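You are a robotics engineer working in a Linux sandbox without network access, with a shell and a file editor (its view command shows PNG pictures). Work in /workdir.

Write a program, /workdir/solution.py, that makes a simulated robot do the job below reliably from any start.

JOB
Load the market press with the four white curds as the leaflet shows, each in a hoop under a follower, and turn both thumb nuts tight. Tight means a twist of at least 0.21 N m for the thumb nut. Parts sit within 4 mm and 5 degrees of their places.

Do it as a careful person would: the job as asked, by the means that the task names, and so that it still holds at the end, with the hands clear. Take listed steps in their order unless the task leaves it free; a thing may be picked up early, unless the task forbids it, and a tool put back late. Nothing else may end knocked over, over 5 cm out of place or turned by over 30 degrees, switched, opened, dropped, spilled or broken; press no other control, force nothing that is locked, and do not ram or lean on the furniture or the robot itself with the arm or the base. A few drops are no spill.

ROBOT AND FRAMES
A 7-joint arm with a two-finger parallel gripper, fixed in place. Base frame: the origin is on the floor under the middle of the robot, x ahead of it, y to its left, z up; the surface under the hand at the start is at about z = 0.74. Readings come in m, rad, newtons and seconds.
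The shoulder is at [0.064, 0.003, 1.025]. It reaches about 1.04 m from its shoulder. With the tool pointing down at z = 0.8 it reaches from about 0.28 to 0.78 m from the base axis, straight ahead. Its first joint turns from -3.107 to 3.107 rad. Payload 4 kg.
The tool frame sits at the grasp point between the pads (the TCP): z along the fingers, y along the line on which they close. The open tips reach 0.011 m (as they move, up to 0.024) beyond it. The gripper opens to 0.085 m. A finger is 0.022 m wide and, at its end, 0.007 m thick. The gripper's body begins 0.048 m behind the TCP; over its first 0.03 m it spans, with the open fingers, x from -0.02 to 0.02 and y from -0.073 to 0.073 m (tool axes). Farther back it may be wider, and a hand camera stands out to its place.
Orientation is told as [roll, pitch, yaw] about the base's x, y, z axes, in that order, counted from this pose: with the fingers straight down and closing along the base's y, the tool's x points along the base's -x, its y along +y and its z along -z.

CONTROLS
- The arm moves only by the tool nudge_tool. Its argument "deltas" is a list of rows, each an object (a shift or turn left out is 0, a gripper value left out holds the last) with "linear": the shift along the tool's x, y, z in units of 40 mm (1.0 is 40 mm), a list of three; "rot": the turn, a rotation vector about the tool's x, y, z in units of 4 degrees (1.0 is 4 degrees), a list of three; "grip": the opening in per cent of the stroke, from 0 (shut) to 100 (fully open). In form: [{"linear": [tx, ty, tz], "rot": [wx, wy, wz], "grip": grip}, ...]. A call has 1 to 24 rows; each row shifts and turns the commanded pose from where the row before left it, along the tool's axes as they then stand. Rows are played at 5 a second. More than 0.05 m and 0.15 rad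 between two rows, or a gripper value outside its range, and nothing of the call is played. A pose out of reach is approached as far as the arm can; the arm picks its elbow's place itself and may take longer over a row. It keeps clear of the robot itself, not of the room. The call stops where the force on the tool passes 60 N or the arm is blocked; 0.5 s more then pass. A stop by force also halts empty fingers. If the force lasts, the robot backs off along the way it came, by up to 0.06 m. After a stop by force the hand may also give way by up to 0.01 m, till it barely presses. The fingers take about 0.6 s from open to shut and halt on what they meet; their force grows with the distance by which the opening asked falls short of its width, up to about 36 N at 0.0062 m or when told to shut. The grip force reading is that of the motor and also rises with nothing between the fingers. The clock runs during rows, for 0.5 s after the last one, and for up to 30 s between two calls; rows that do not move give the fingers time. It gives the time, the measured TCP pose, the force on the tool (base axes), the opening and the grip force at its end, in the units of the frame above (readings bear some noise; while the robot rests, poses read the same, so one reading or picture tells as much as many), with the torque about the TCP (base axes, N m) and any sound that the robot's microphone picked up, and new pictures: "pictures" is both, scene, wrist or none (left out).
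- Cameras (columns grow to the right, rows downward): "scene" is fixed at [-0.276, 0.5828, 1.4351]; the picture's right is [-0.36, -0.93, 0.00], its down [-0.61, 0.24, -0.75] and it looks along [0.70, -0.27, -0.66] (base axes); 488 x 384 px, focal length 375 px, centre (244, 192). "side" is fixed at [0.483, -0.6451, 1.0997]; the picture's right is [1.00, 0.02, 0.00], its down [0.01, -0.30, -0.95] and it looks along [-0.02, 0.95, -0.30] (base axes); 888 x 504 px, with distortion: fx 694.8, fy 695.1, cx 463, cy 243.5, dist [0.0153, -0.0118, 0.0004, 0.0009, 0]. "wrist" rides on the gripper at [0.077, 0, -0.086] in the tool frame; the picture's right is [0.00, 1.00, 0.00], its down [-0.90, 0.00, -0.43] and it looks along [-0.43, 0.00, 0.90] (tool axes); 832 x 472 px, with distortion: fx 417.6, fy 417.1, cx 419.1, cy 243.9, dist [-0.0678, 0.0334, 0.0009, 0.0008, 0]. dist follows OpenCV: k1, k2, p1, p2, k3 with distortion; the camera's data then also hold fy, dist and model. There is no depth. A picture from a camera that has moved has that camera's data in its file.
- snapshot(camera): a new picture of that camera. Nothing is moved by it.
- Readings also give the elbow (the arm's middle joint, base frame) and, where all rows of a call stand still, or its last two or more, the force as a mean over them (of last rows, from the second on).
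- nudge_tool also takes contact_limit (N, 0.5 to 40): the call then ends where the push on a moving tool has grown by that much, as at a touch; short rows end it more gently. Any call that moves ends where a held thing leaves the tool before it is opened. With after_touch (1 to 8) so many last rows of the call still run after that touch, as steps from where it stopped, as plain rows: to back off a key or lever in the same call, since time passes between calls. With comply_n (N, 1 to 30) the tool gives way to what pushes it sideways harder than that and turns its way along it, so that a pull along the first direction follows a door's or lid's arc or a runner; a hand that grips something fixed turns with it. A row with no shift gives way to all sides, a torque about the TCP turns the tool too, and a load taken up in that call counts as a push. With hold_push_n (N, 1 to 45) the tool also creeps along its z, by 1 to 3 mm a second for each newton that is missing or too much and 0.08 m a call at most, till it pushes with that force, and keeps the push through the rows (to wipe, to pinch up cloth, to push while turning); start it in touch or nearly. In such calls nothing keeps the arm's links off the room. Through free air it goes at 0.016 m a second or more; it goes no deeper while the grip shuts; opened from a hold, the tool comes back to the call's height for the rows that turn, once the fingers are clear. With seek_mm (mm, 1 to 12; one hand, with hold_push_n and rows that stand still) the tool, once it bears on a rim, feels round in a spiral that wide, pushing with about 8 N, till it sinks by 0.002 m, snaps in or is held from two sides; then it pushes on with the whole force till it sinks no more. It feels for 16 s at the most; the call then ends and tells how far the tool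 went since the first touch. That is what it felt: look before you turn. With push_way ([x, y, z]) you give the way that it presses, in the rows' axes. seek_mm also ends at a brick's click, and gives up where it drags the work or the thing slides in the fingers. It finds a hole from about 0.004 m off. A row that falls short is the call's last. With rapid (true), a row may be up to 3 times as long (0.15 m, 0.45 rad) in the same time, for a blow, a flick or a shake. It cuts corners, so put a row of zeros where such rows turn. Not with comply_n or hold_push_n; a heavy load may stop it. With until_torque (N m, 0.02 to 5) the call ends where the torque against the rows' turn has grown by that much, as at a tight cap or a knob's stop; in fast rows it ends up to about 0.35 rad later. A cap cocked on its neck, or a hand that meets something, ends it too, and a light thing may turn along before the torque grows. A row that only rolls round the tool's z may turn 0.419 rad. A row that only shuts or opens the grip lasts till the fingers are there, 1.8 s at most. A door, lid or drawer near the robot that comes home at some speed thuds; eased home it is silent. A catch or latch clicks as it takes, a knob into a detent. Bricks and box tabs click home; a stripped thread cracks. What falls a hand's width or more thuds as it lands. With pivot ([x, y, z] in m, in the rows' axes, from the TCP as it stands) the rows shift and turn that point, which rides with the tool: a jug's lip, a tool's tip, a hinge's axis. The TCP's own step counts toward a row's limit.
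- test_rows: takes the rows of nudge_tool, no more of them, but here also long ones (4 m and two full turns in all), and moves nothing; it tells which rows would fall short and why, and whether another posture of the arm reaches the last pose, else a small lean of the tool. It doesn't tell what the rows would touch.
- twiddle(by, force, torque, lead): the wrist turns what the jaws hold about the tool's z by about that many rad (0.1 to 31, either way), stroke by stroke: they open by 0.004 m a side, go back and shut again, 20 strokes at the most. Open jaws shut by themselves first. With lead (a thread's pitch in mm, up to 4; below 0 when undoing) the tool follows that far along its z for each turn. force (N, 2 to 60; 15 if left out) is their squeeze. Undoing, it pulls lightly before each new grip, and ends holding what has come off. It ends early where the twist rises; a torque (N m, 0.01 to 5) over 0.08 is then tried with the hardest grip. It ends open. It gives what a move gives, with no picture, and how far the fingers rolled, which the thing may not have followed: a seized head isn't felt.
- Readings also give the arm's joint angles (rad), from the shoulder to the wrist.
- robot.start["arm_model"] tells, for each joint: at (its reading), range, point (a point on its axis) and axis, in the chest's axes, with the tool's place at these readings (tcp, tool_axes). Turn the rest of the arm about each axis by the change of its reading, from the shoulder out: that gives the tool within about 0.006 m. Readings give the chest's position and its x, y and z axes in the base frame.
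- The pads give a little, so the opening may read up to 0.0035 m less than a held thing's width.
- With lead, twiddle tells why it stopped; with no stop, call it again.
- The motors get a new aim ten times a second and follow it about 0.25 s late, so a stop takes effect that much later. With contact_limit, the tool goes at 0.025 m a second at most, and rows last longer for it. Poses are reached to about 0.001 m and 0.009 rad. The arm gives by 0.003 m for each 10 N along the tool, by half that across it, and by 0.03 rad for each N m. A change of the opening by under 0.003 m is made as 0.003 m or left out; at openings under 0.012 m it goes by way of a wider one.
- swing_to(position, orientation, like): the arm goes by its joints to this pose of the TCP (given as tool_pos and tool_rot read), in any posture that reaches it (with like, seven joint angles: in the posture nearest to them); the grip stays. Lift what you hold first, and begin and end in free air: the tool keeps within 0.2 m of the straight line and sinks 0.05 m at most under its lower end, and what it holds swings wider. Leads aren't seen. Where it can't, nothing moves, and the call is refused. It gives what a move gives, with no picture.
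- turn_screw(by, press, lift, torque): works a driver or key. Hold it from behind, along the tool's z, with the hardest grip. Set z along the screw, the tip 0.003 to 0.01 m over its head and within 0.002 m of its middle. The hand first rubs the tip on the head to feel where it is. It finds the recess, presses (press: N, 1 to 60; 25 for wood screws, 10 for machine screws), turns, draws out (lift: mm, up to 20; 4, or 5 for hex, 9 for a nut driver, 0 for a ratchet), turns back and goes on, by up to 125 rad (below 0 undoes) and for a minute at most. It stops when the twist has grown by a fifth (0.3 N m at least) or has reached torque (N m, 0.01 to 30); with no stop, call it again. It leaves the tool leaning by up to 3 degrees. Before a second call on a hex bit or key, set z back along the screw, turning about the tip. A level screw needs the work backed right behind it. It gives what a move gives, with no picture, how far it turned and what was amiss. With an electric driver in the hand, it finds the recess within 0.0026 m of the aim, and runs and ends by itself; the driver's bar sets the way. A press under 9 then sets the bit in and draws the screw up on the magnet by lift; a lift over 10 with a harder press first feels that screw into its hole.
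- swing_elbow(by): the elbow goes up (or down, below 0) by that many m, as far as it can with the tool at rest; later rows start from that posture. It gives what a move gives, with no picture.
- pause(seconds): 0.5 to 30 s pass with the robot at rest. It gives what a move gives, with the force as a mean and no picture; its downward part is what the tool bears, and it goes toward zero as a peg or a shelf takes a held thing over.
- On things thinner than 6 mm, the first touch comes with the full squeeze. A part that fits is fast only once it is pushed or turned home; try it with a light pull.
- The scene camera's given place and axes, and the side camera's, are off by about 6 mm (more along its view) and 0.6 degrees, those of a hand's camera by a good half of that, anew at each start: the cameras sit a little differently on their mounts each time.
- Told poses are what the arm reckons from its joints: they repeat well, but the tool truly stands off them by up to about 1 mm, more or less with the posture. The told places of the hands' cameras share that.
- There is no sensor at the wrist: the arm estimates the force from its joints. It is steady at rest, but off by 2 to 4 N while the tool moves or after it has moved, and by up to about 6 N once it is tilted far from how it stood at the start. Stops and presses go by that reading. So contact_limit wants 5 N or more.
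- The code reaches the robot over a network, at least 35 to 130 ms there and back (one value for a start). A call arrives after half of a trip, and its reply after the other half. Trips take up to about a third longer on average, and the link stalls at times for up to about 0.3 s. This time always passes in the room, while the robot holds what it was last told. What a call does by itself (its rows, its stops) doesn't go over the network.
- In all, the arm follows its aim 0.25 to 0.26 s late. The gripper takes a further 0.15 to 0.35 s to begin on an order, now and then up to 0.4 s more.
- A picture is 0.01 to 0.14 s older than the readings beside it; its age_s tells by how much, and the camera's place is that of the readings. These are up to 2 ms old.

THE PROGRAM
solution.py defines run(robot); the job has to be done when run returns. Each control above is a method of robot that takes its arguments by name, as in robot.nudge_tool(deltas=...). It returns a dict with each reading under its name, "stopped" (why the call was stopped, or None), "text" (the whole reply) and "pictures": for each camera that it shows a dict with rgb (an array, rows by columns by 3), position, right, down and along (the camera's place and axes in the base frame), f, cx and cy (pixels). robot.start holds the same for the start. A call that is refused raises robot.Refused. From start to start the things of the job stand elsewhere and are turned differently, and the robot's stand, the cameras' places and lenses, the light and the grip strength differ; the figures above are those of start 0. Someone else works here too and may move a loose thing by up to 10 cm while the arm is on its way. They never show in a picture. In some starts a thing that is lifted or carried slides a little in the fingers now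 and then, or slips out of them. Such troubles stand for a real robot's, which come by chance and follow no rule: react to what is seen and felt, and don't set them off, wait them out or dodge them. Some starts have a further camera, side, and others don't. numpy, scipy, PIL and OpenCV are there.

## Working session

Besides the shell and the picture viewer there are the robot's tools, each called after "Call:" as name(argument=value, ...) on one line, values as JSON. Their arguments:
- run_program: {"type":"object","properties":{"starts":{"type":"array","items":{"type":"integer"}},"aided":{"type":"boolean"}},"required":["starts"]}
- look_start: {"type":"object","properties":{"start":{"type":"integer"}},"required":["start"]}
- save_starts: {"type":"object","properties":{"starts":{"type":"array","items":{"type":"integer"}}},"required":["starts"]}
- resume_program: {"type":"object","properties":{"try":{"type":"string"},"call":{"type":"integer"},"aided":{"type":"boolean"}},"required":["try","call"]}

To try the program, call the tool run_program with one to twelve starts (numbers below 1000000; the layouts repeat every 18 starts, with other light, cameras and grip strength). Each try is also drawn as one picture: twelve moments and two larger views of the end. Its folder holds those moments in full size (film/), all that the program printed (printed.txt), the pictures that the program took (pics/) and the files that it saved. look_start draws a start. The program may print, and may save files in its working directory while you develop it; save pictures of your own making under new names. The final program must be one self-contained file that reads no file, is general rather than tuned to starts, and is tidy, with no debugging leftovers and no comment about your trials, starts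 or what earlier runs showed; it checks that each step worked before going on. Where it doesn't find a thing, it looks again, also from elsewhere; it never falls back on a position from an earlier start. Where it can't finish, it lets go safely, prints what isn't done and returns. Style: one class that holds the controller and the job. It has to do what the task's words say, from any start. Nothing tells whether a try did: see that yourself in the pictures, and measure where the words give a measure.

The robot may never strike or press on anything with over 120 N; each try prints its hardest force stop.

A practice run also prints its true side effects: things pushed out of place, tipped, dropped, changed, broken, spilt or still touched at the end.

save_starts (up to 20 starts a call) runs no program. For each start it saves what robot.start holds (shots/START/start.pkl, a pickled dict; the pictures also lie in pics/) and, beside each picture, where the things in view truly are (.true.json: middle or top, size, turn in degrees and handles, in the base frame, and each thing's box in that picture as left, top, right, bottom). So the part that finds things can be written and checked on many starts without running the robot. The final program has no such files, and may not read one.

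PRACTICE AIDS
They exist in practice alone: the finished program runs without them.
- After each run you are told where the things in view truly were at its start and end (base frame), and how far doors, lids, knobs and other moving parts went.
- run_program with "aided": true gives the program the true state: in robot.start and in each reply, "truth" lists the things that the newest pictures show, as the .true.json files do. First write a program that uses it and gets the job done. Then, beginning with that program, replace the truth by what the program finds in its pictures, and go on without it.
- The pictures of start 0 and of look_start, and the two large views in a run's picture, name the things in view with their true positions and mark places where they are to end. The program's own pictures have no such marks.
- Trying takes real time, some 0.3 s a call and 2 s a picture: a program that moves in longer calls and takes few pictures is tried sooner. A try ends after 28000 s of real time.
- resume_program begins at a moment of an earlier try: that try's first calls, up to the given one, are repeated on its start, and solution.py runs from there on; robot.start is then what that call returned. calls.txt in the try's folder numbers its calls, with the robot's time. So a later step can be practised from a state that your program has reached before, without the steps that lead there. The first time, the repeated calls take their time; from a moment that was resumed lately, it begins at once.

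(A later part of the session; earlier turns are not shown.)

View /workdir/v/scenes0.png

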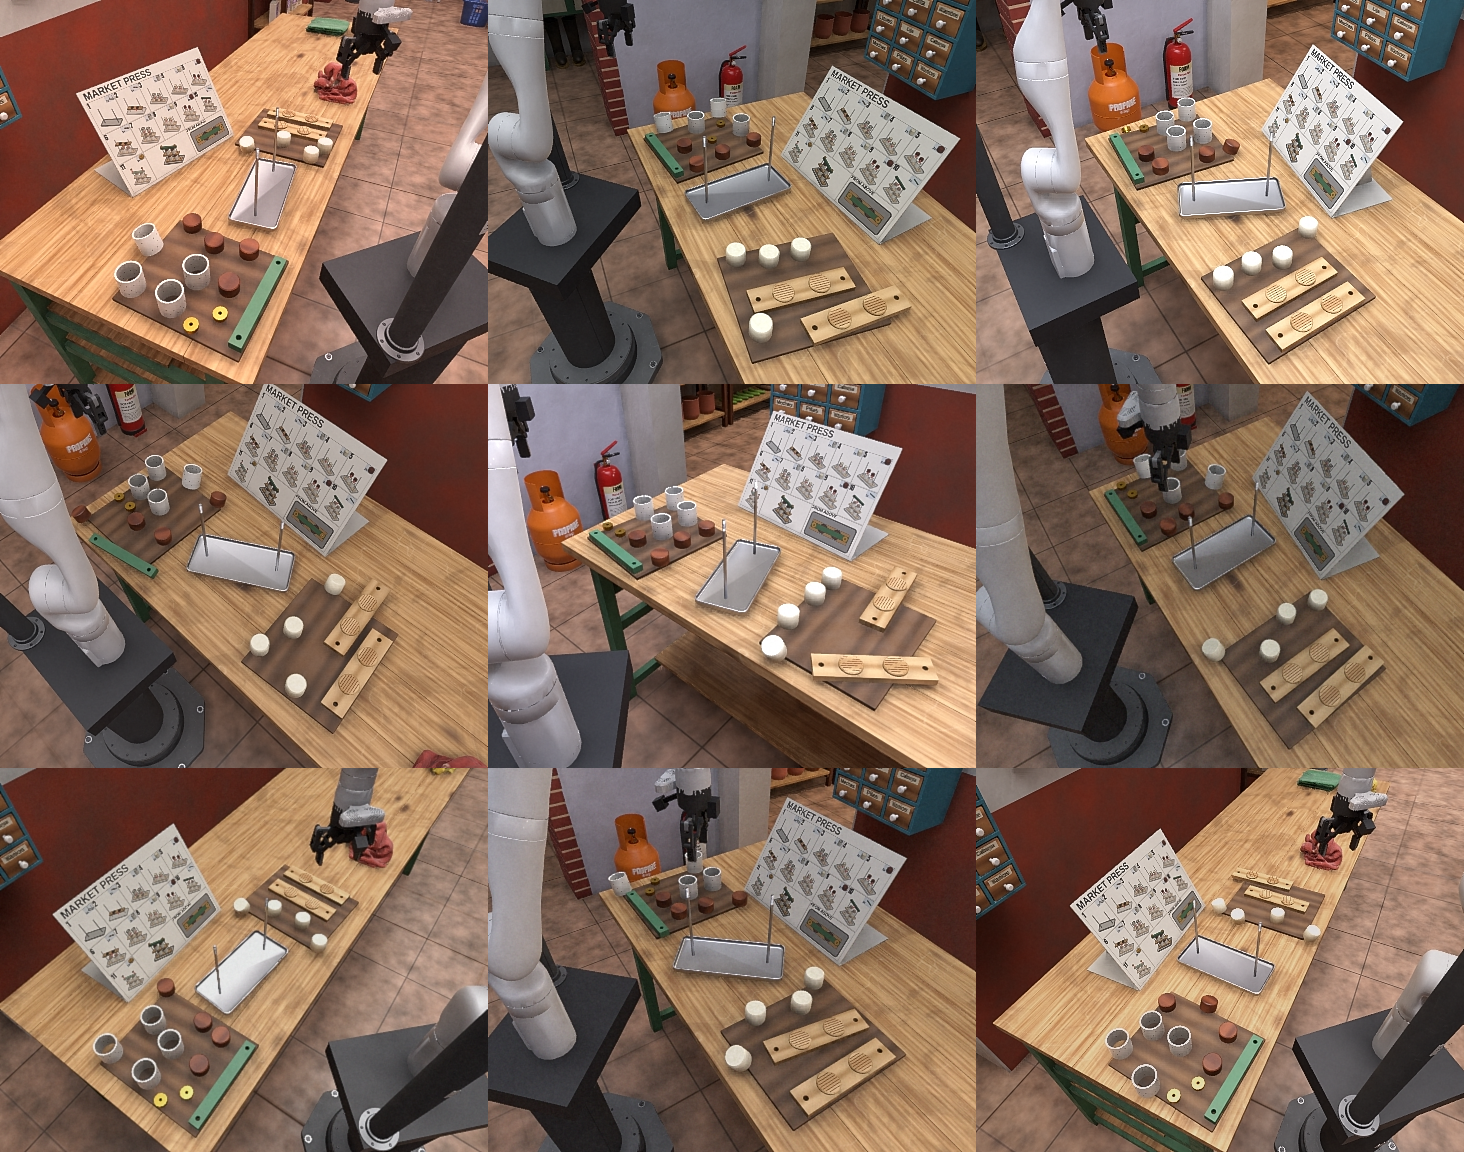

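View /workdir/v/scenes1.png

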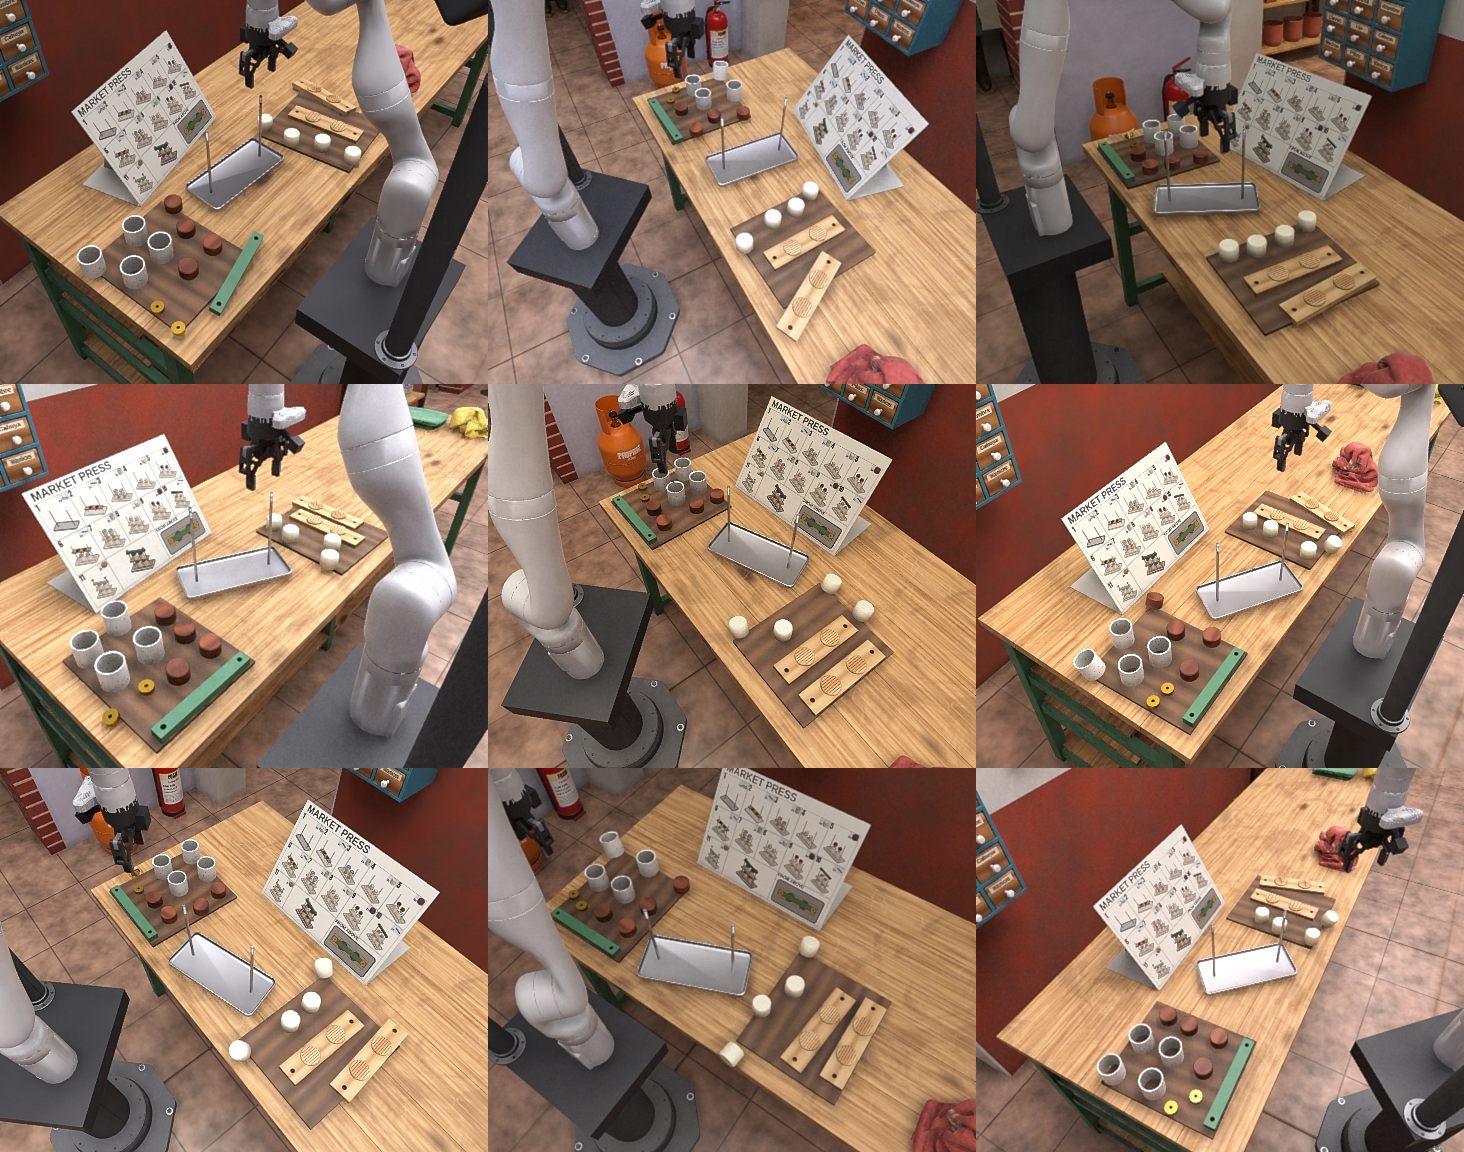

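```bash
cd /workdir; cat > truth.py <<'E'
import json
def things(s):
    seen={}
    for c in ['scene','side','wrist']:
        try: t=json.load(open(f'shots/{s}/pics/000_{c}.true.json'))
        except Exception as e: continue
        for th in t['things']:
            seen[(th['name'],tuple(th['centre']))]=th
    return [seen[k] for k in sorted(seen)]
E
python3 -c "
import pickle,numpy as np
from truth import things
for s in range(18):
    st=pickle.load(open(f'shots/{s}/start.pkl','rb'))
    T=things(s)
    print('START',s,len(T),st['tool_pos'],st['tool_rot'],st['chest position'],st['arm_model']['point'][1], list(st['pictures']), st['joint angles'])
    for th in T:
        r=np.hypot(*th['centre'][:2])
        if th['tilt']>0 or th['name'] in('press stand',) or 'nut' in th['name'] or r>0.8 or th['foot_top_z'][0]<0.745: print('    ',th['name'],th['centre'],th['yaw'],th['tilt'],th['foot_top_z'],round(r,2))
"
```

```text
START 0 16 [0.4599, -0.0164, 1.0453] [0.002, -0.002, -0.002] [-0.0, 0.0, 1.0247] [0.0644, 0.003, 0.0] ['scene', 'wrist', 'side'] [2.171, -0.777, 1.419, 1.625, 0.766, 1.635, 2.391]
     cheese hoop [0.347, 0.583, 0.774] 95.0 16 [0.737, 0.811] 0.68
     press stand [0.432, 0.246, 0.85] 142.0 0 [0.74, 0.96] 0.5
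     white curd [0.645, 0.217, 0.765] -20.0 22 [0.736, 0.794] 0.68
START 1 16 [0.008, 0.4599, 1.0335] [0.0, 0.0, -0.002] [0.0002, -0.0, 1.0248] [0.0653, 0.0005, 0.0] ['scene', 'wrist', 'side'] [1.674, 0.382, -0.01, 1.421, 0.003, 1.339, 1.456]
     cheese hoop [0.088, 0.513, 0.773] -144.0 16 [0.738, 0.809] 0.52
     cheese hoop [0.22, 0.674, 0.773] -82.0 13 [0.738, 0.807] 0.71
     press stand [0.43, 0.305, 0.85] -130.0 0 [0.74, 0.96] 0.53
START 2 16 [0.3127, 0.3565, 1.088] [-0.002, 0.0, 0.001] [0.0001, -0.0, 1.0249] [0.0644, -0.003, 0.0] ['scene', 'wrist', 'side'] [0.969, 0.298, 0.024, 1.365, -0.005, 1.478, 2.197]
     press stand [0.493, -0.011, 0.85] -26.0 0 [0.74, 0.96] 0.49
     wooden follower [0.607, 0.165, 0.762] -83.0 22 [0.737, 0.786] 0.63
START 3 16 [0.3488, 0.2987, 1.0706] [0.0, 0.002, -0.002] [-0.0002, 0.0001, 1.0246] [0.0637, -0.0039, 0.0] ['scene', 'wrist', 'side'] [0.756, 0.257, -0.056, 1.482, 0.014, 1.405, 2.327]
     cheese hoop [0.572, 0.242, 0.774] 78.0 19 [0.738, 0.811] 0.62
     press stand [0.461, -0.074, 0.85] -61.0 0 [0.74, 0.96] 0.47
     pressing bar [0.251, 0.174, 0.758] 100.0 14 [0.74, 0.776] 0.31
     white curd [0.573, -0.304, 0.766] -27.0 25 [0.735, 0.796] 0.65
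     wooden follower [0.255, 0.376, 0.761] -169.0 21 [0.738, 0.785] 0.45
     wooden follower [0.57, 0.127, 0.762] 40.0 23 [0.736, 0.789] 0.58
START 4 16 [-0.0345, 0.4517, 1.0622] [0.002, -0.002, 0.002] [-0.0, 0.0001, 1.0248] [0.0654, 0.0003, 0.0] ['scene', 'wrist', 'side'] [1.627, 0.379, -0.227, 1.346, 0.086, 1.426, 1.295]
     cheese hoop [0.25, 0.811, 0.777] 171.0 0 [0.75, 0.804] 0.85
     drain plank [0.749, 0.313, 0.76] 50.0 0 [0.75, 0.77] 0.81
     press stand [0.419, 0.441, 0.85] -117.0 0 [0.74, 0.96] 0.61
     white curd [0.458, 0.169, 0.766] 9.0 27 [0.735, 0.797] 0.49
START 5 16 [0.2435, 0.3902, 1.0299] [0.0, -0.002, -0.002] [-0.0001, 0.0, 1.0247] [0.0649, -0.0023, 0.0] ['scene', 'wrist', 'side'] [1.129, 0.311, -0.002, 1.538, 0.002, 1.293, 2.011]
     cheese hoop [0.048, 0.657, 0.774] 179.0 18 [0.736, 0.812] 0.66
     cheese hoop [0.278, 0.659, 0.773] 172.0 15 [0.737, 0.809] 0.72
     press stand [0.365, 0.404, 0.85] -132.0 0 [0.74, 0.96] 0.54
     white curd [0.404, 0.106, 0.766] -178.0 26 [0.737, 0.795] 0.42
START 6 16 [0.4949, 0.1426, 1.0482] [0.0, 0.0, -0.002] [0.0001, 0.0, 1.0247] [0.059, -0.0053, 0.0] ['scene', 'wrist', 'side'] [-0.192, 0.48, -0.82, 1.382, 0.349, 1.428, 2.52]
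     press stand [0.414, 0.394, 0.85] -50.0 0 [0.74, 0.96] 0.57
     white curd [0.645, 0.357, 0.767] -20.0 29 [0.735, 0.798] 0.74
START 7 16 [0.2761, 0.4274, 1.0052] [0.002, 0.002, 0.0] [0.0, -0.0001, 1.0248] [0.0648, -0.0025, 0.0] ['scene', 'wrist', 'side'] [1.096, 0.438, -0.005, 1.428, 0.002, 1.276, 2.04]
     cheese hoop [-0.032, 0.562, 0.772] 54.0 13 [0.738, 0.807] 0.56
     press stand [0.376, 0.331, 0.85] 4.0 0 [0.74, 0.96] 0.5
     white curd [0.463, 0.032, 0.766] 84.0 28 [0.735, 0.798] 0.46
START 8 16 [0.4961, -0.0217, 1.0533] [0.0, -0.002, -0.002] [-0.0001, 0.0001, 1.0247] [0.0561, -0.0037, 0.0] ['scene', 'wrist', 'side'] [-0.801, 0.834, -1.646, 1.435, 0.845, 1.717, 2.423]
     drain plank [0.812, 0.038, 0.76] 47.0 0 [0.75, 0.77] 0.81
     press stand [0.454, 0.308, 0.85] 43.0 0 [0.74, 0.96] 0.55
     white curd [0.478, 0.006, 0.764] 63.0 18 [0.737, 0.791] 0.48
     white curd [0.63, 0.204, 0.765] 58.0 21 [0.737, 0.793] 0.66
     white curd [0.704, 0.247, 0.765] -105.0 22 [0.736, 0.795] 0.75
     wooden follower [0.32, 0.402, 0.762] -149.0 25 [0.737, 0.787] 0.51
START 9 16 [0.5276, -0.1298, 1.022] [0.0, 0.0, 0.0] [0.0, 0.0, 1.0248] [0.0608, -0.0053, 0.0] ['scene', 'wrist', 'side'] [0.152, 0.49, 0.693, 1.384, -0.312, 1.377, -2.599]
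     drain plank [0.533, -0.481, 0.759] -10.0 9 [0.74, 0.777] 0.72
     press stand [0.536, -0.034, 0.85] 85.0 0 [0.74, 0.96] 0.54
     pressing bar [0.322, 0.228, 0.759] 102.0 14 [0.74, 0.778] 0.39
START 10 16 [0.2567, 0.381, 1.0742] [-0.001, 0.0, -0.002] [-0.0, -0.0001, 1.0249] [0.0646, -0.0027, 0.0] ['scene', 'wrist', 'side'] [1.035, 0.288, -0.077, 1.428, 0.023, 1.429, 2.028]
     cheese hoop [0.21, 0.791, 0.772] 9.0 13 [0.738, 0.806] 0.82
     drain plank [0.692, 0.007, 0.759] 72.0 7 [0.74, 0.779] 0.69
     press stand [0.44, 0.402, 0.85] -139.0 0 [0.74, 0.96] 0.6
START 11 16 [0.4092, -0.2175, 0.9868] [0.0, 0.0, 0.0] [-0.0001, -0.0001, 1.0248] [0.059, -0.0053, 0.0] ['scene', 'wrist', 'side'] [-0.194, 0.316, 0.489, 1.709, -0.161, 1.157, -2.414]
     press stand [0.439, -0.122, 0.85] -29.0 0 [0.74, 0.96] 0.46
START 12 16 [0.498, -0.2175, 0.9905] [0.0, 0.0, -0.002] [-0.0001, -0.0001, 1.025] [0.0595, -0.0054, 0.0] ['scene', 'wrist', 'side'] [-0.087, 0.51, 0.607, 1.44, -0.295, 1.285, -2.424]
     press stand [0.526, -0.137, 0.85] 61.0 0 [0.74, 0.96] 0.54
START 13 16 [0.2049, 0.4117, 1.0459] [0.0, 0.0, 0.0] [-0.0001, 0.0001, 1.0249] [0.065, -0.0019, 0.0] ['scene', 'wrist', 'side'] [1.204, 0.314, -0.035, 1.48, 0.01, 1.347, 1.901]
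     press stand [0.439, 0.391, 0.85] 158.0 0 [0.74, 0.96] 0.59
     white curd [0.418, 0.134, 0.765] -30.0 21 [0.737, 0.793] 0.44
     white curd [0.648, 0.302, 0.766] -169.0 24 [0.735, 0.796] 0.71
     white curd [0.728, 0.228, 0.765] -177.0 19 [0.736, 0.793] 0.76
START 14 16 [0.4264, -0.1702, 1.0667] [0.0, -0.001, -0.002] [-0.0001, -0.0, 1.0248] [0.0598, -0.0054, 0.0] ['scene', 'wrist', 'side'] [-0.028, 0.239, 0.532, 1.545, -0.124, 1.391, -2.573]
     cheese hoop [0.588, 0.466, 0.774] -62.0 18 [0.738, 0.81] 0.75
     press stand [0.413, 0.021, 0.85] 58.0 0 [0.74, 0.96] 0.41
     white curd [0.297, -0.266, 0.765] 119.0 21 [0.736, 0.794] 0.4
     wooden follower [0.597, 0.21, 0.762] 159.0 24 [0.736, 0.789] 0.63
START 15 16 [0.2103, 0.4091, 1.0416] [0.0, 0.0, 0.0] [0.0001, 0.0, 1.0246] [0.0651, -0.0018, 0.0] ['scene', 'wrist', 'side'] [1.227, 0.314, 0.016, 1.494, -0.005, 1.332, 1.93]
     press stand [0.413, 0.289, 0.85] 150.0 0 [0.74, 0.96] 0.5
     white curd [0.488, 0.073, 0.765] 55.0 21 [0.738, 0.792] 0.49
     white curd [0.684, 0.323, 0.766] -20.0 28 [0.734, 0.798] 0.76
START 16 16 [0.3155, 0.3389, 0.9911] [-0.004, 0.0, 0.0] [-0.0002, 0.0001, 1.0248] [0.064, -0.0036, 0.0] ['scene', 'wrist', 'side'] [0.841, 0.333, -0.112, 1.639, 0.042, 1.175, 2.18]
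     cheese hoop [0.546, 0.382, 0.772] 151.0 13 [0.738, 0.807] 0.67
     press stand [0.367, -0.066, 0.85] 113.0 0 [0.74, 0.96] 0.37
     white curd [0.223, -0.279, 0.763] -96.0 90 [0.731, 0.794] 0.36
     white curd [0.572, -0.282, 0.766] 128.0 24 [0.735, 0.796] 0.64
START 17 16 [0.442, 0.1267, 1.0755] [0.0, 0.0, 0.0] [0.0001, 0.0001, 1.0246] [0.0577, -0.0049, 0.0] ['scene', 'wrist', 'side'] [-0.443, 0.421, -1.141, 1.485, 0.382, 1.48, 2.442]
     cheese hoop [0.256, 0.822, 0.777] -84.0 0 [0.75, 0.804] 0.86
     cheese hoop [0.314, 0.74, 0.777] -42.0 0 [0.75, 0.804] 0.8
     press stand [0.468, 0.406, 0.85] -92.0 0 [0.74, 0.96] 0.62
     white curd [0.568, 0.082, 0.765] -126.0 23 [0.738, 0.793] 0.57
```

```bash
cd /workdir; python3 -c "
import cv2,numpy as np
ims=[cv2.imread(f'shots/{s}/pics/000_side.png') for s in range(18)]
a=[cv2.resize(i,(592,336)) for i in ims]
cv2.imwrite('v/sides.png',np.vstack([np.hstack(a[3*r:3*r+3]) for r in range(6)]))
ims=[cv2.imread(f'shots/{s}/pics/000_wrist.png') for s in range(18)]
a=[cv2.resize(i,(555,315)) for i in ims]
cv2.imwrite('v/wrists.png',np.vstack([np.hstack(a[3*r:3*r+3]) for r in range(6)]))
"
```

```text
(no output)
```

View /workdir/v/sides.png

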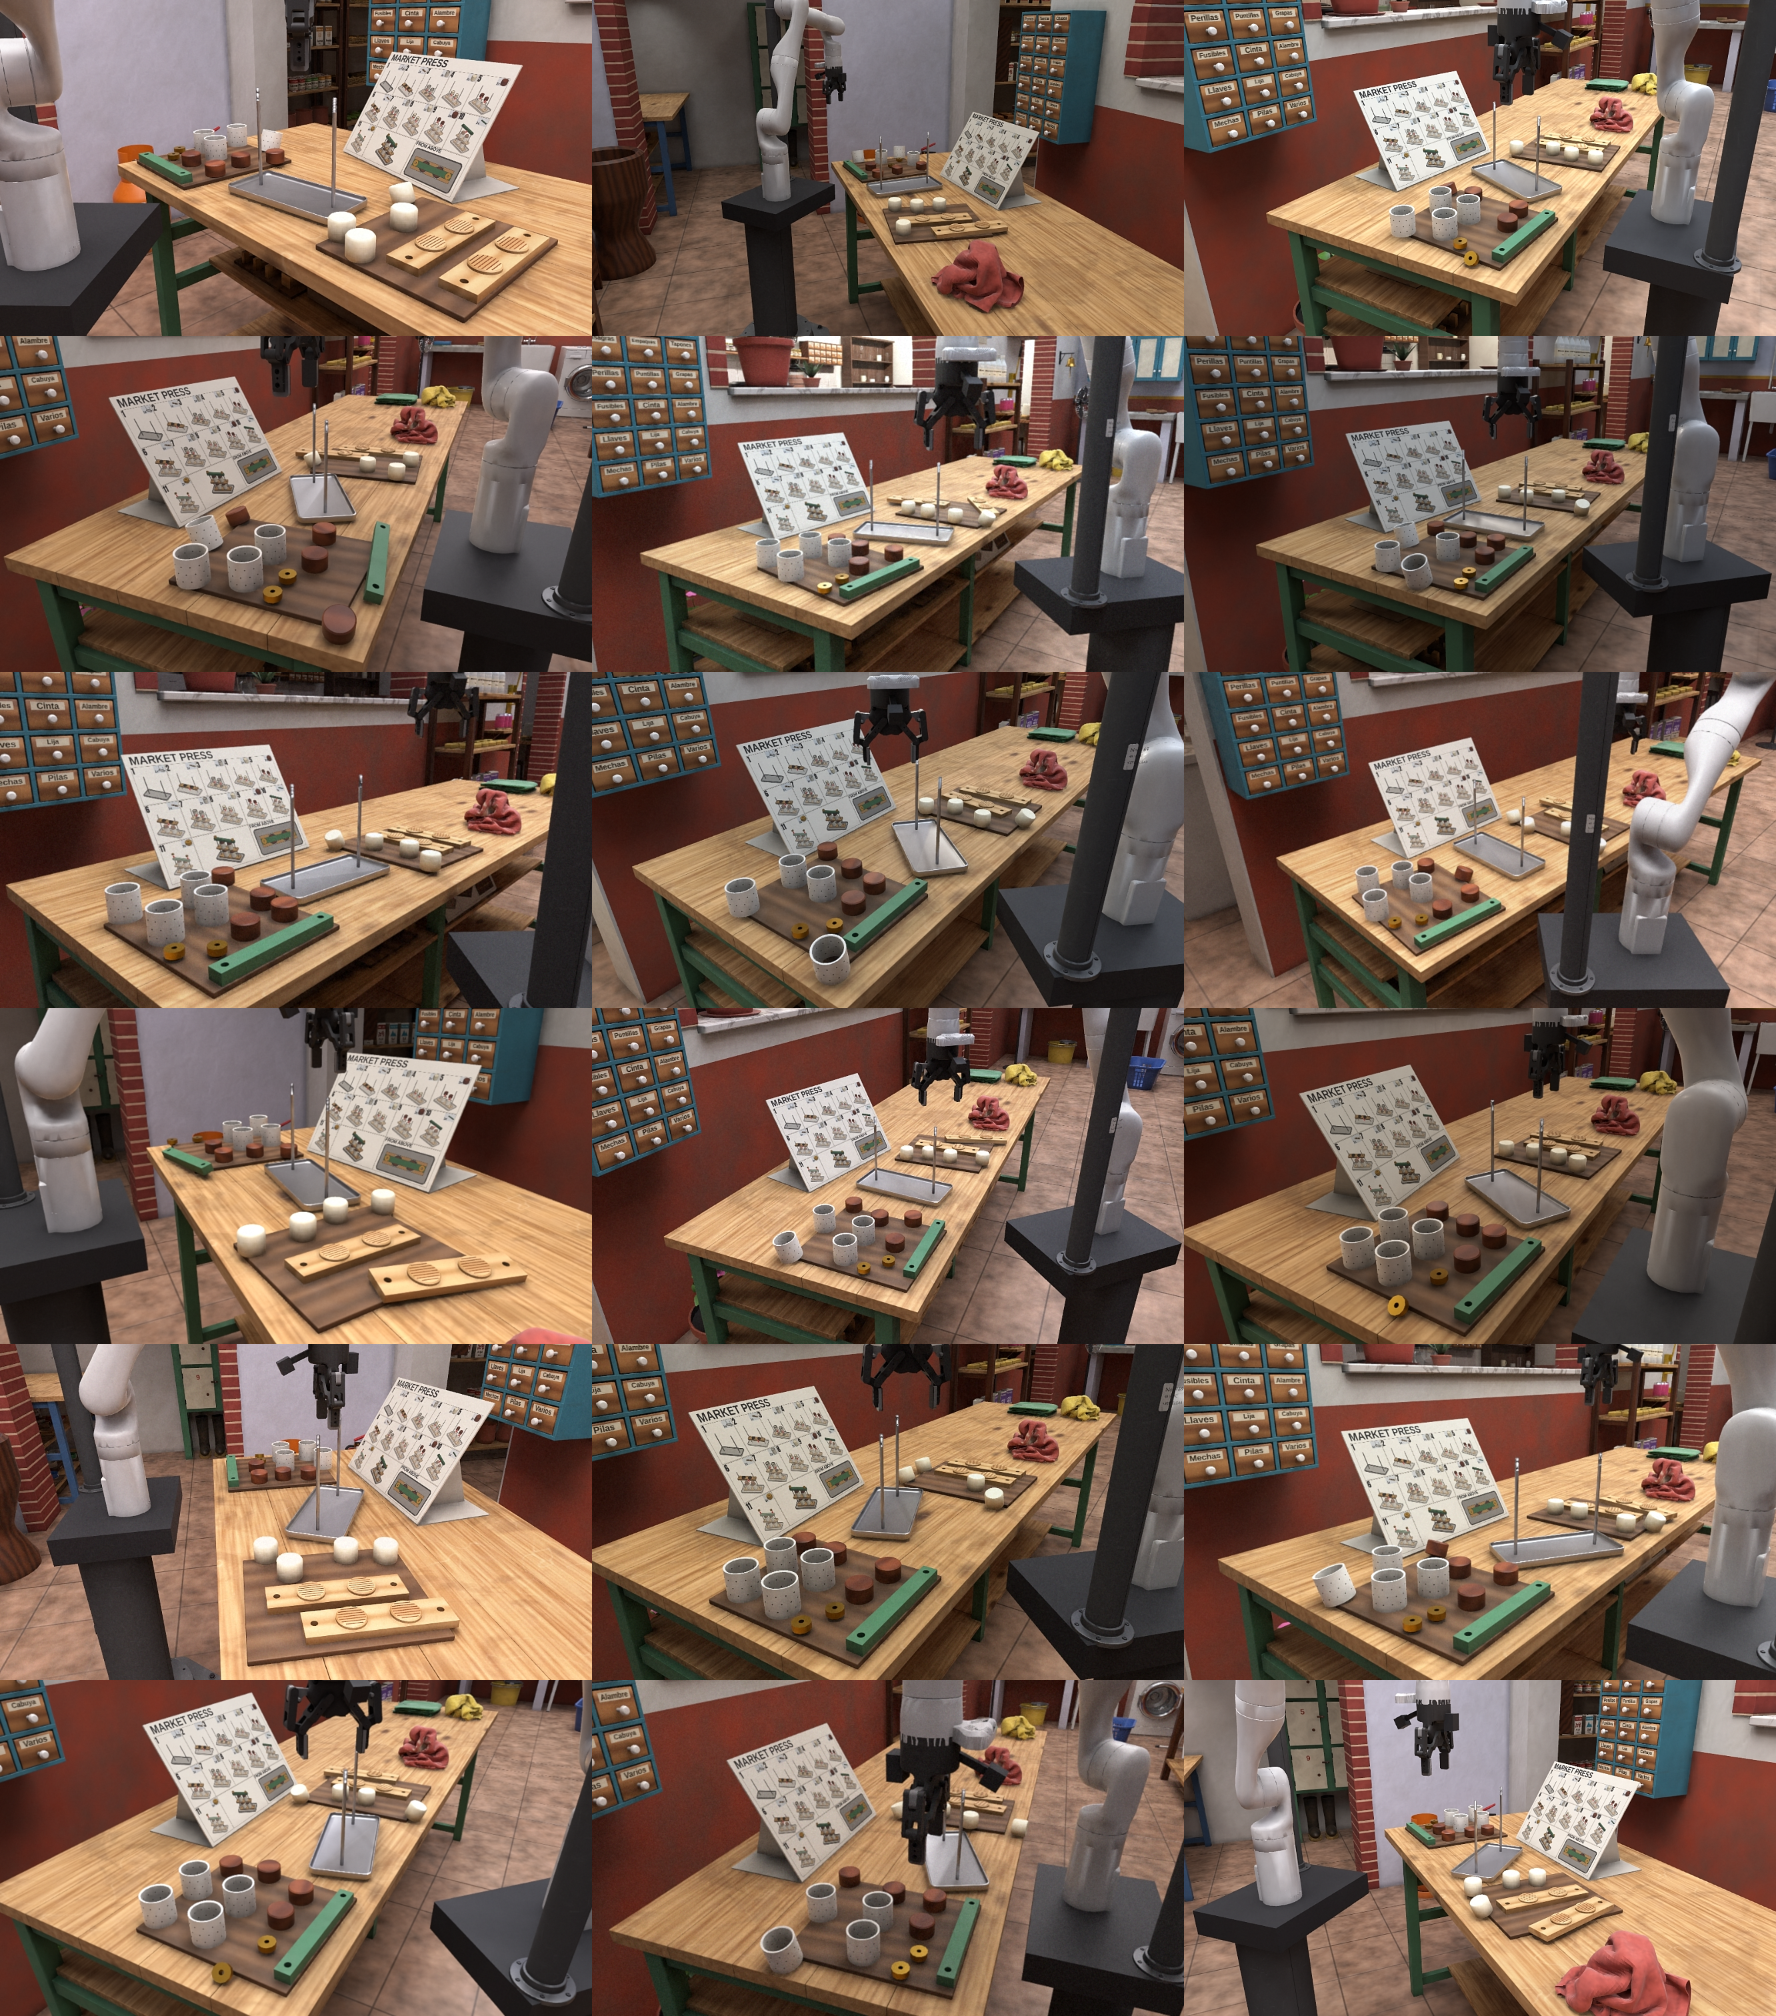

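View /workdir/v/wrists.png

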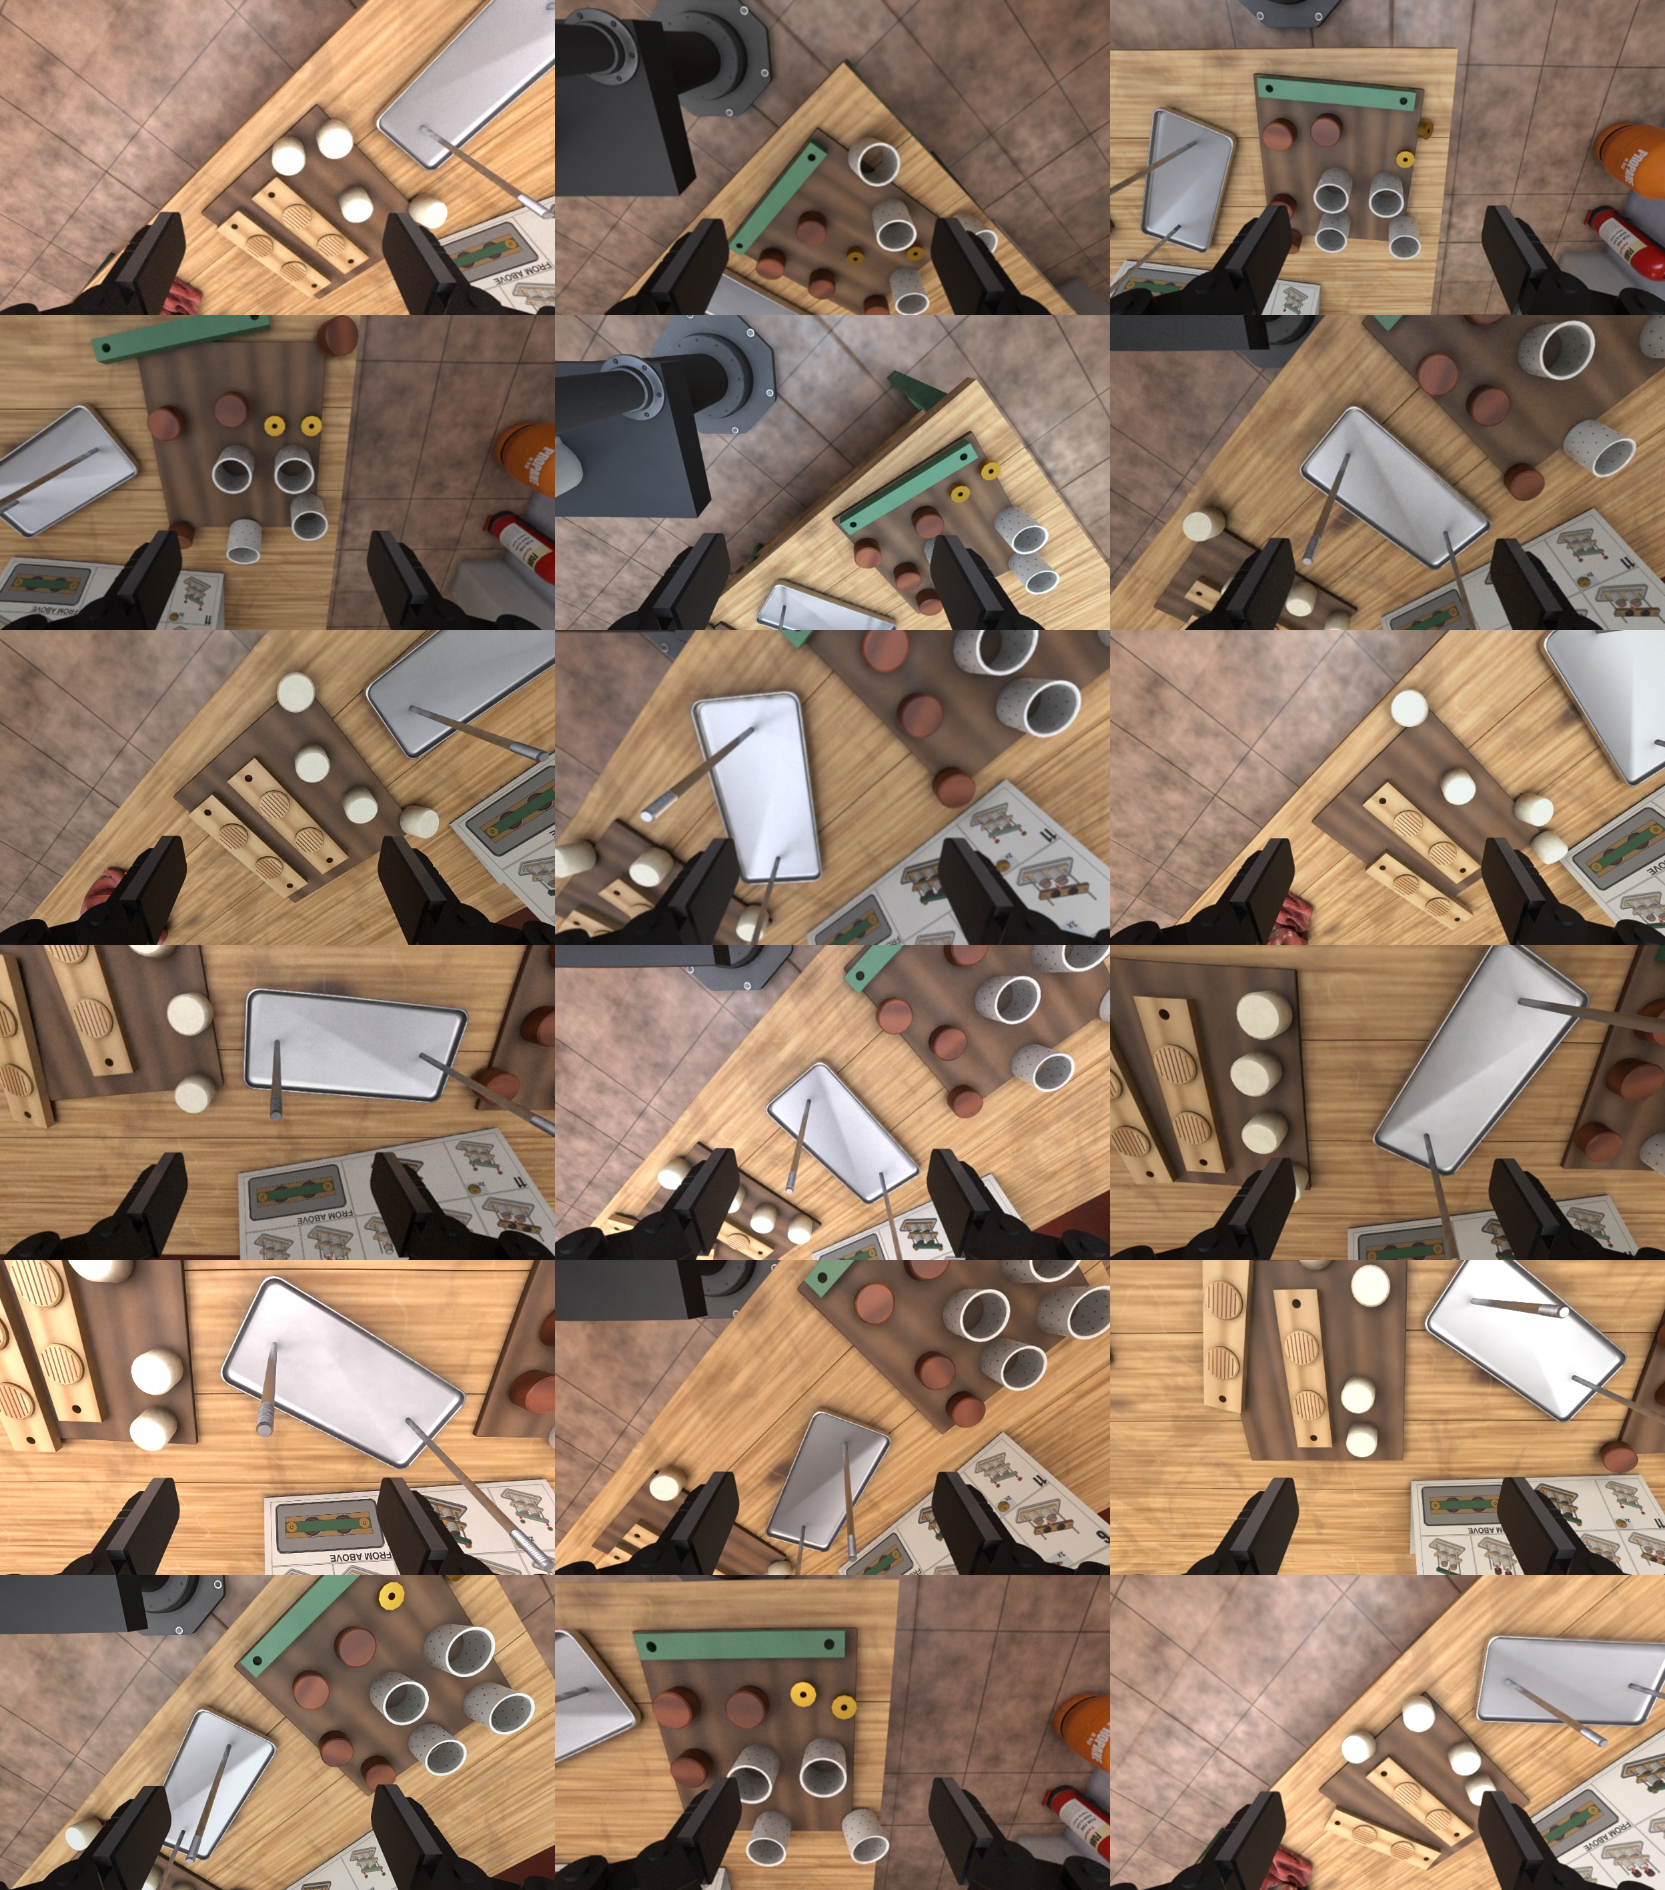

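```bash
cd /workdir; cat > base.py <<'E'
import numpy as np, cv2, pickle
from scipy.spatial.transform import Rotation as Rot
R0=np.diag([-1.,1,-1])
def rpy2R(r): return Rot.from_euler('xyz',r).as_matrix()@R0
def R2rpy(R): return Rot.from_matrix(R@R0).as_euler('xyz')
class Arm:
    def __init__(s,robot):
        s.r=robot; s.take(robot.start); s.n=0
    def take(s,rep):
        s.rep=rep; s.p=np.array(rep['tool_pos']); s.R=rpy2R(rep['tool_rot'])
        return rep
    def rows(s,p0,R0_,p1,R1,step=0.045,turn=0.14):
        rv=Rot.from_matrix(R0_.T@R1).as_rotvec()
        n=max(1,int(np.ceil(max(np.linalg.norm(p1-p0)/step,np.linalg.norm(rv)/turn))))
        out=[];R=R0_
        for i in range(n):
            out.append({'linear':(R.T@(p1-p0)/n/0.04).tolist(),'rot':(np.degrees(rv)/n/4).tolist()})
            R=R@Rot.from_rotvec(rv/n).as_matrix()
        return out
    def go(s,p,R=None,step=0.045,grip=None,**k):
        R=s.R if R is None else R
        rows=s.rows(s.p,s.R,np.array(p,float),R,step)
        if grip is not None: rows[0]['grip']=grip
        while rows:
            s.take(s.r.nudge_tool(deltas=rows[:24],**k)); rows=rows[24:]
            if s.rep['stopped']: break
        print('go',np.round(p,4),'->',s.p,'err',np.round((s.p-p)*1000,1),np.round(Rot.from_matrix(s.R@R.T).as_rotvec()*1000,1),s.rep['stopped'],s.rep['ft_force'],s.rep['time_s'])
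        return s.rep
    def snap(s,cam='wrist'):
        r=s.r.snapshot(camera=cam)
        return r['pictures'][cam]
E
cat base.py > solution.py; cat >> solution.py <<'E'
def run(robot):
    a=Arm(robot)
    a.go([0.42,0.25,1.1],rpy2R([0,0,0.75]))
    print(a.rep['text'])
    r=robot.snapshot(camera='wrist'); print(r['text']); print(r.keys())
    for p,pitch in [([0.50,0.33,1.08],-0.35),([0.56,0.39,1.0],-0.35)]:
        a.go(p,rpy2R([0,pitch,0.8])); a.snap()
    a.go([0.5,0.33,1.1],rpy2R([0,0,0.8]))
    a.go([0.43,0.25,1.05],rpy2R([0,0.3,0.9])); a.snap()
    a.go([0.25,0.5,1.05],rpy2R([0,0.3,0.8])); a.snap()
    a.go([0.2,0.52,0.87],rpy2R([0,0.3,0.8])); a.snap()
    a.go([0.12,0.5,0.87],rpy2R([0,0.0,0.8])); a.snap()
    a.go([0.25,0.5,1.05],rpy2R([0,0.3,0.8]))
    a.go([0.62,0.05,1.05],rpy2R([0,0.3,0.8])); a.snap()
    a.go([0.68,0.04,0.86],rpy2R([0,0.0,0.8])); a.snap()
    print(robot.test_rows(deltas=[{'linear':[-10,0,0]}])['text'])
E
```

```text
(no output)
```

Call:
run_program(starts=[0], aided=true)

```text
start 0: the program ran to its end; ended at 13 s after 21 calls; force stops 0; side effects: none; picture: runs/002_start0/film.png
truly, at the start (base frame, m): press stand middle [0.432, 0.246, 0.85], turned 142.0 degrees; drain plank middle [0.684, 0.037, 0.76], turned 45.0 degrees; cheese hoop middle [0.245, 0.637, 0.777], turned -50.0 degrees; white curd middle [0.546, -0.007, 0.769], turned -132.0 degrees; wooden follower middle [0.37, 0.47, 0.765], turned 17.0 degrees; cheese hoop middle [0.169, 0.567, 0.777], turned -47.0 degrees; white curd middle [0.52, 0.055, 0.769], turned 143.0 degrees; wooden follower middle [0.289, 0.439, 0.765], turned -47.0 degrees; drain plank middle [0.745, -0.024, 0.76], turned 45.0 degrees; cheese hoop middle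 [0.347, 0.583, 0.774], turned 95.0 degrees; white curd middle [0.628, 0.097, 0.769], turned -101.0 degrees; wooden follower middle [0.242, 0.369, 0.765], turned -133.0 degrees; cheese hoop middle [0.214, 0.501, 0.777], turned -121.0 degrees; white curd middle [0.645, 0.217, 0.765], turned -20.0 degrees; wooden follower middle [0.166, 0.444, 0.765], turned -47.0 degrees; pressing bar middle [0.113, 0.395, 0.76], turned -47.0 degrees
truly, at the end (base frame, m): press stand middle [0.432, 0.246, 0.85], turned 142.0 degrees; drain plank middle [0.684, 0.037, 0.76], turned 45.0 degrees; cheese hoop middle [0.245, 0.637, 0.777], turned -50.0 degrees; white curd middle [0.546, -0.007, 0.769], turned -132.0 degrees; wooden follower middle [0.37, 0.47, 0.765], turned 17.0 degrees; cheese hoop middle [0.169, 0.567, 0.777], turned -47.0 degrees; white curd middle [0.52, 0.055, 0.769], turned 143.0 degrees; wooden follower middle [0.289, 0.439, 0.765], turned -47.0 degrees; drain plank middle [0.745, -0.024, 0.76], turned 45.0 degrees; cheese hoop middle [0.347, 0.583, 0.774], turned 95.0 degrees; white curd middle [0.628, 0.097, 0.769], turned -101.0 degrees; wooden follower middle [0.242, 0.369, 0.765], turned -133.0 degrees; cheese hoop middle [0.214, 0.501, 0.777], turned -121.0 degrees; white curd middle [0.645, 0.217, 0.765], turned -20.0 degrees; wooden follower middle [0.166, 0.444, 0.765], turned -47.0 degrees; pressing bar middle [0.113, 0.395, 0.76], turned -47.0 degrees
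go [0.42 0.25 1.1 ] -> [0.42   0.2502 1.1001] err [0.  0.2 0.1] [-6.2  3.8 -1. ] None [0.2, 0.8, -0.4] 2.0
time_s: 2.0
tool_pos: [0.42, 0.2502, 1.1001]
tool_rot: [-0.002, 0.007, 0.749]
ft_force: [0.2, 0.8, -0.4]
ft_torque: [-0.04, 0.09, 0.0]
finger_gap: 0.0853
grasp_force: 0.2
joint angles: [2.95, -0.747, 1.492, 1.347, 0.764, 1.794, 2.609]
elbow: [0.338, -0.0432, 1.3381]
joints allow a turn about the tool's z of: [5.934, -0.524]
chest position: [-0.0, 0.0, 1.0247]
chest axes: [[1.0, 0.0, 0.0], [0.0, 1.0, 0.0], [0.0, 0.0, 1.0]]
taken
dict_keys(['stopped', 'text', 'taken', 'truth', 'pictures'])
go [0.5  0.33 1.08] -> [0.4996 0.3305 1.0805] err [-0.4  0.5  0.5] [ 2.   0.6 -1.3] None [-0.4, 1.3, 0.9] 3.3
go [0.56 0.39 1.  ] -> [0.5398 0.3687 1.0271] err [-20.2 -21.3  27.1] [10.3 -0.8  7.4] None [-1.3, 1.7, 0.1] 4.5
go [0.5  0.33 1.1 ] -> [0.5392 0.3677 1.0283] err [ 39.2  37.7 -71.7] [ 262.8 -244.6    5.2] None [-1.7, 1.2, 1.8] 5.4
go [0.43 0.25 1.05] -> [0.5369 0.364  1.0299] err [106.9 114.  -20.1] [ 486.2 -424.1  -89.8] None [-0.4, 2.2, -0.1] 6.1
go [0.25 0.5  1.05] -> [0.5369 0.364  1.0296] err [ 286.9 -136.   -20.4] [ 463.3 -447.3    5.8] None [-0.5, 2.2, 0.2] 7.0
go [0.2  0.52 0.87] -> [0.5356 0.3647 1.0295] err [ 335.6 -155.3  159.5] [ 463.6 -444.1   -1.8] None [-0.9, 2.1, 0.6] 7.8
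go [0.12 0.5  0.87] -> [0.5267 0.3657 1.0263] err [ 406.7 -134.3  156.3] [ 248.5 -235.    -1.1] None [-0.1, 2.3, 0.4] 8.8
go [0.25 0.5  1.05] -> [0.5262 0.3658 1.0265] err [ 276.2 -134.2  -23.5] [ 463.6 -444.1   -1.8] None [-1.1, 1.4, 0.3] 9.8
go [0.62 0.05 1.05] -> [0.5886 0.1492 1.0412] err [-31.4  99.2  -8.8] [ 148.4 -140.1  -10.8] None [-2.5, 1.2, 2.2] 11.8
go [0.68 0.04 0.86] -> [0.6208 0.1087 0.9729] err [-59.2  68.7 112.9] [-37.9  39.9  -8.1] None [-0.1, -0.7, 2.7] 13.0
would fall short: row 1 (row 1: joint 6, 7 at its end (1 is at the shoulder); short by 0.391 m and 0.0 rad; no clear posture reaches the last pose from here)
```

```bash
cd /workdir; ls runs/002_start0 runs/002_start0/*/; cat runs/002_start0/calls.txt | cut -c1-400
```

```text
runs/002_start0:
calls.txt
film
film.png
pics
printed.txt
solution.py

runs/002_start0/film/:
00_0s.png
01_0s.png
02_5s.png
03_5s.png
04_5s.png
05_5s.png
06_12s.png
07_12s.png
08_12s.png
09_12s.png
10_13s.png
11_13s.png

runs/002_start0/pics/:
000_scene.json
000_scene.png
000_side.json
000_side.png
000_wrist.json
000_wrist.png
002_wrist.json
002_wrist.png
004_wrist.json
004_wrist.png
006_wrist.json
006_wrist.png
010_wrist.json
010_wrist.png
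012_wrist.json
012_wrist.png
014_wrist.json
014_wrist.png
016_wrist.json
016_wrist.png
020_wrist.json
020_wrist.png
022_wrist.json
022_wrist.png
1 2.0 s nudge_tool
2 2.1 s snapshot
3 3.3 s nudge_tool
4 3.3 s snapshot
5 4.5 s nudge_tool
6 4.6 s snapshot
7 5.4 s nudge_tool
8 6.1 s nudge_tool
9 6.2 s snapshot
10 7.0 s nudge_tool
11 7.0 s snapshot
12 7.8 s nudge_tool
13 7.9 s snapshot
14 8.8 s nudge_tool
15 8.9 s snapshot
16 9.8 s nudge_tool
17 11.8 s nudge_tool
18 11.9 s snapshot
19 13.0 s nudge_tool
20 13.1 s snapshot
21 13.2 s test_rows
```

```bash
cd /workdir; python3 -c "
import cv2,numpy as np
a=[cv2.imread(f'runs/002_start0/pics/{n}_wrist.png')[::-1,::-1] for n in ['004','006']]
cv2.imwrite('v/a.png',cv2.resize(np.vstack(a),None,fx=1.7,fy=1.7,interpolation=cv2.INTER_CUBIC))
"
```

```text
(no output)
```

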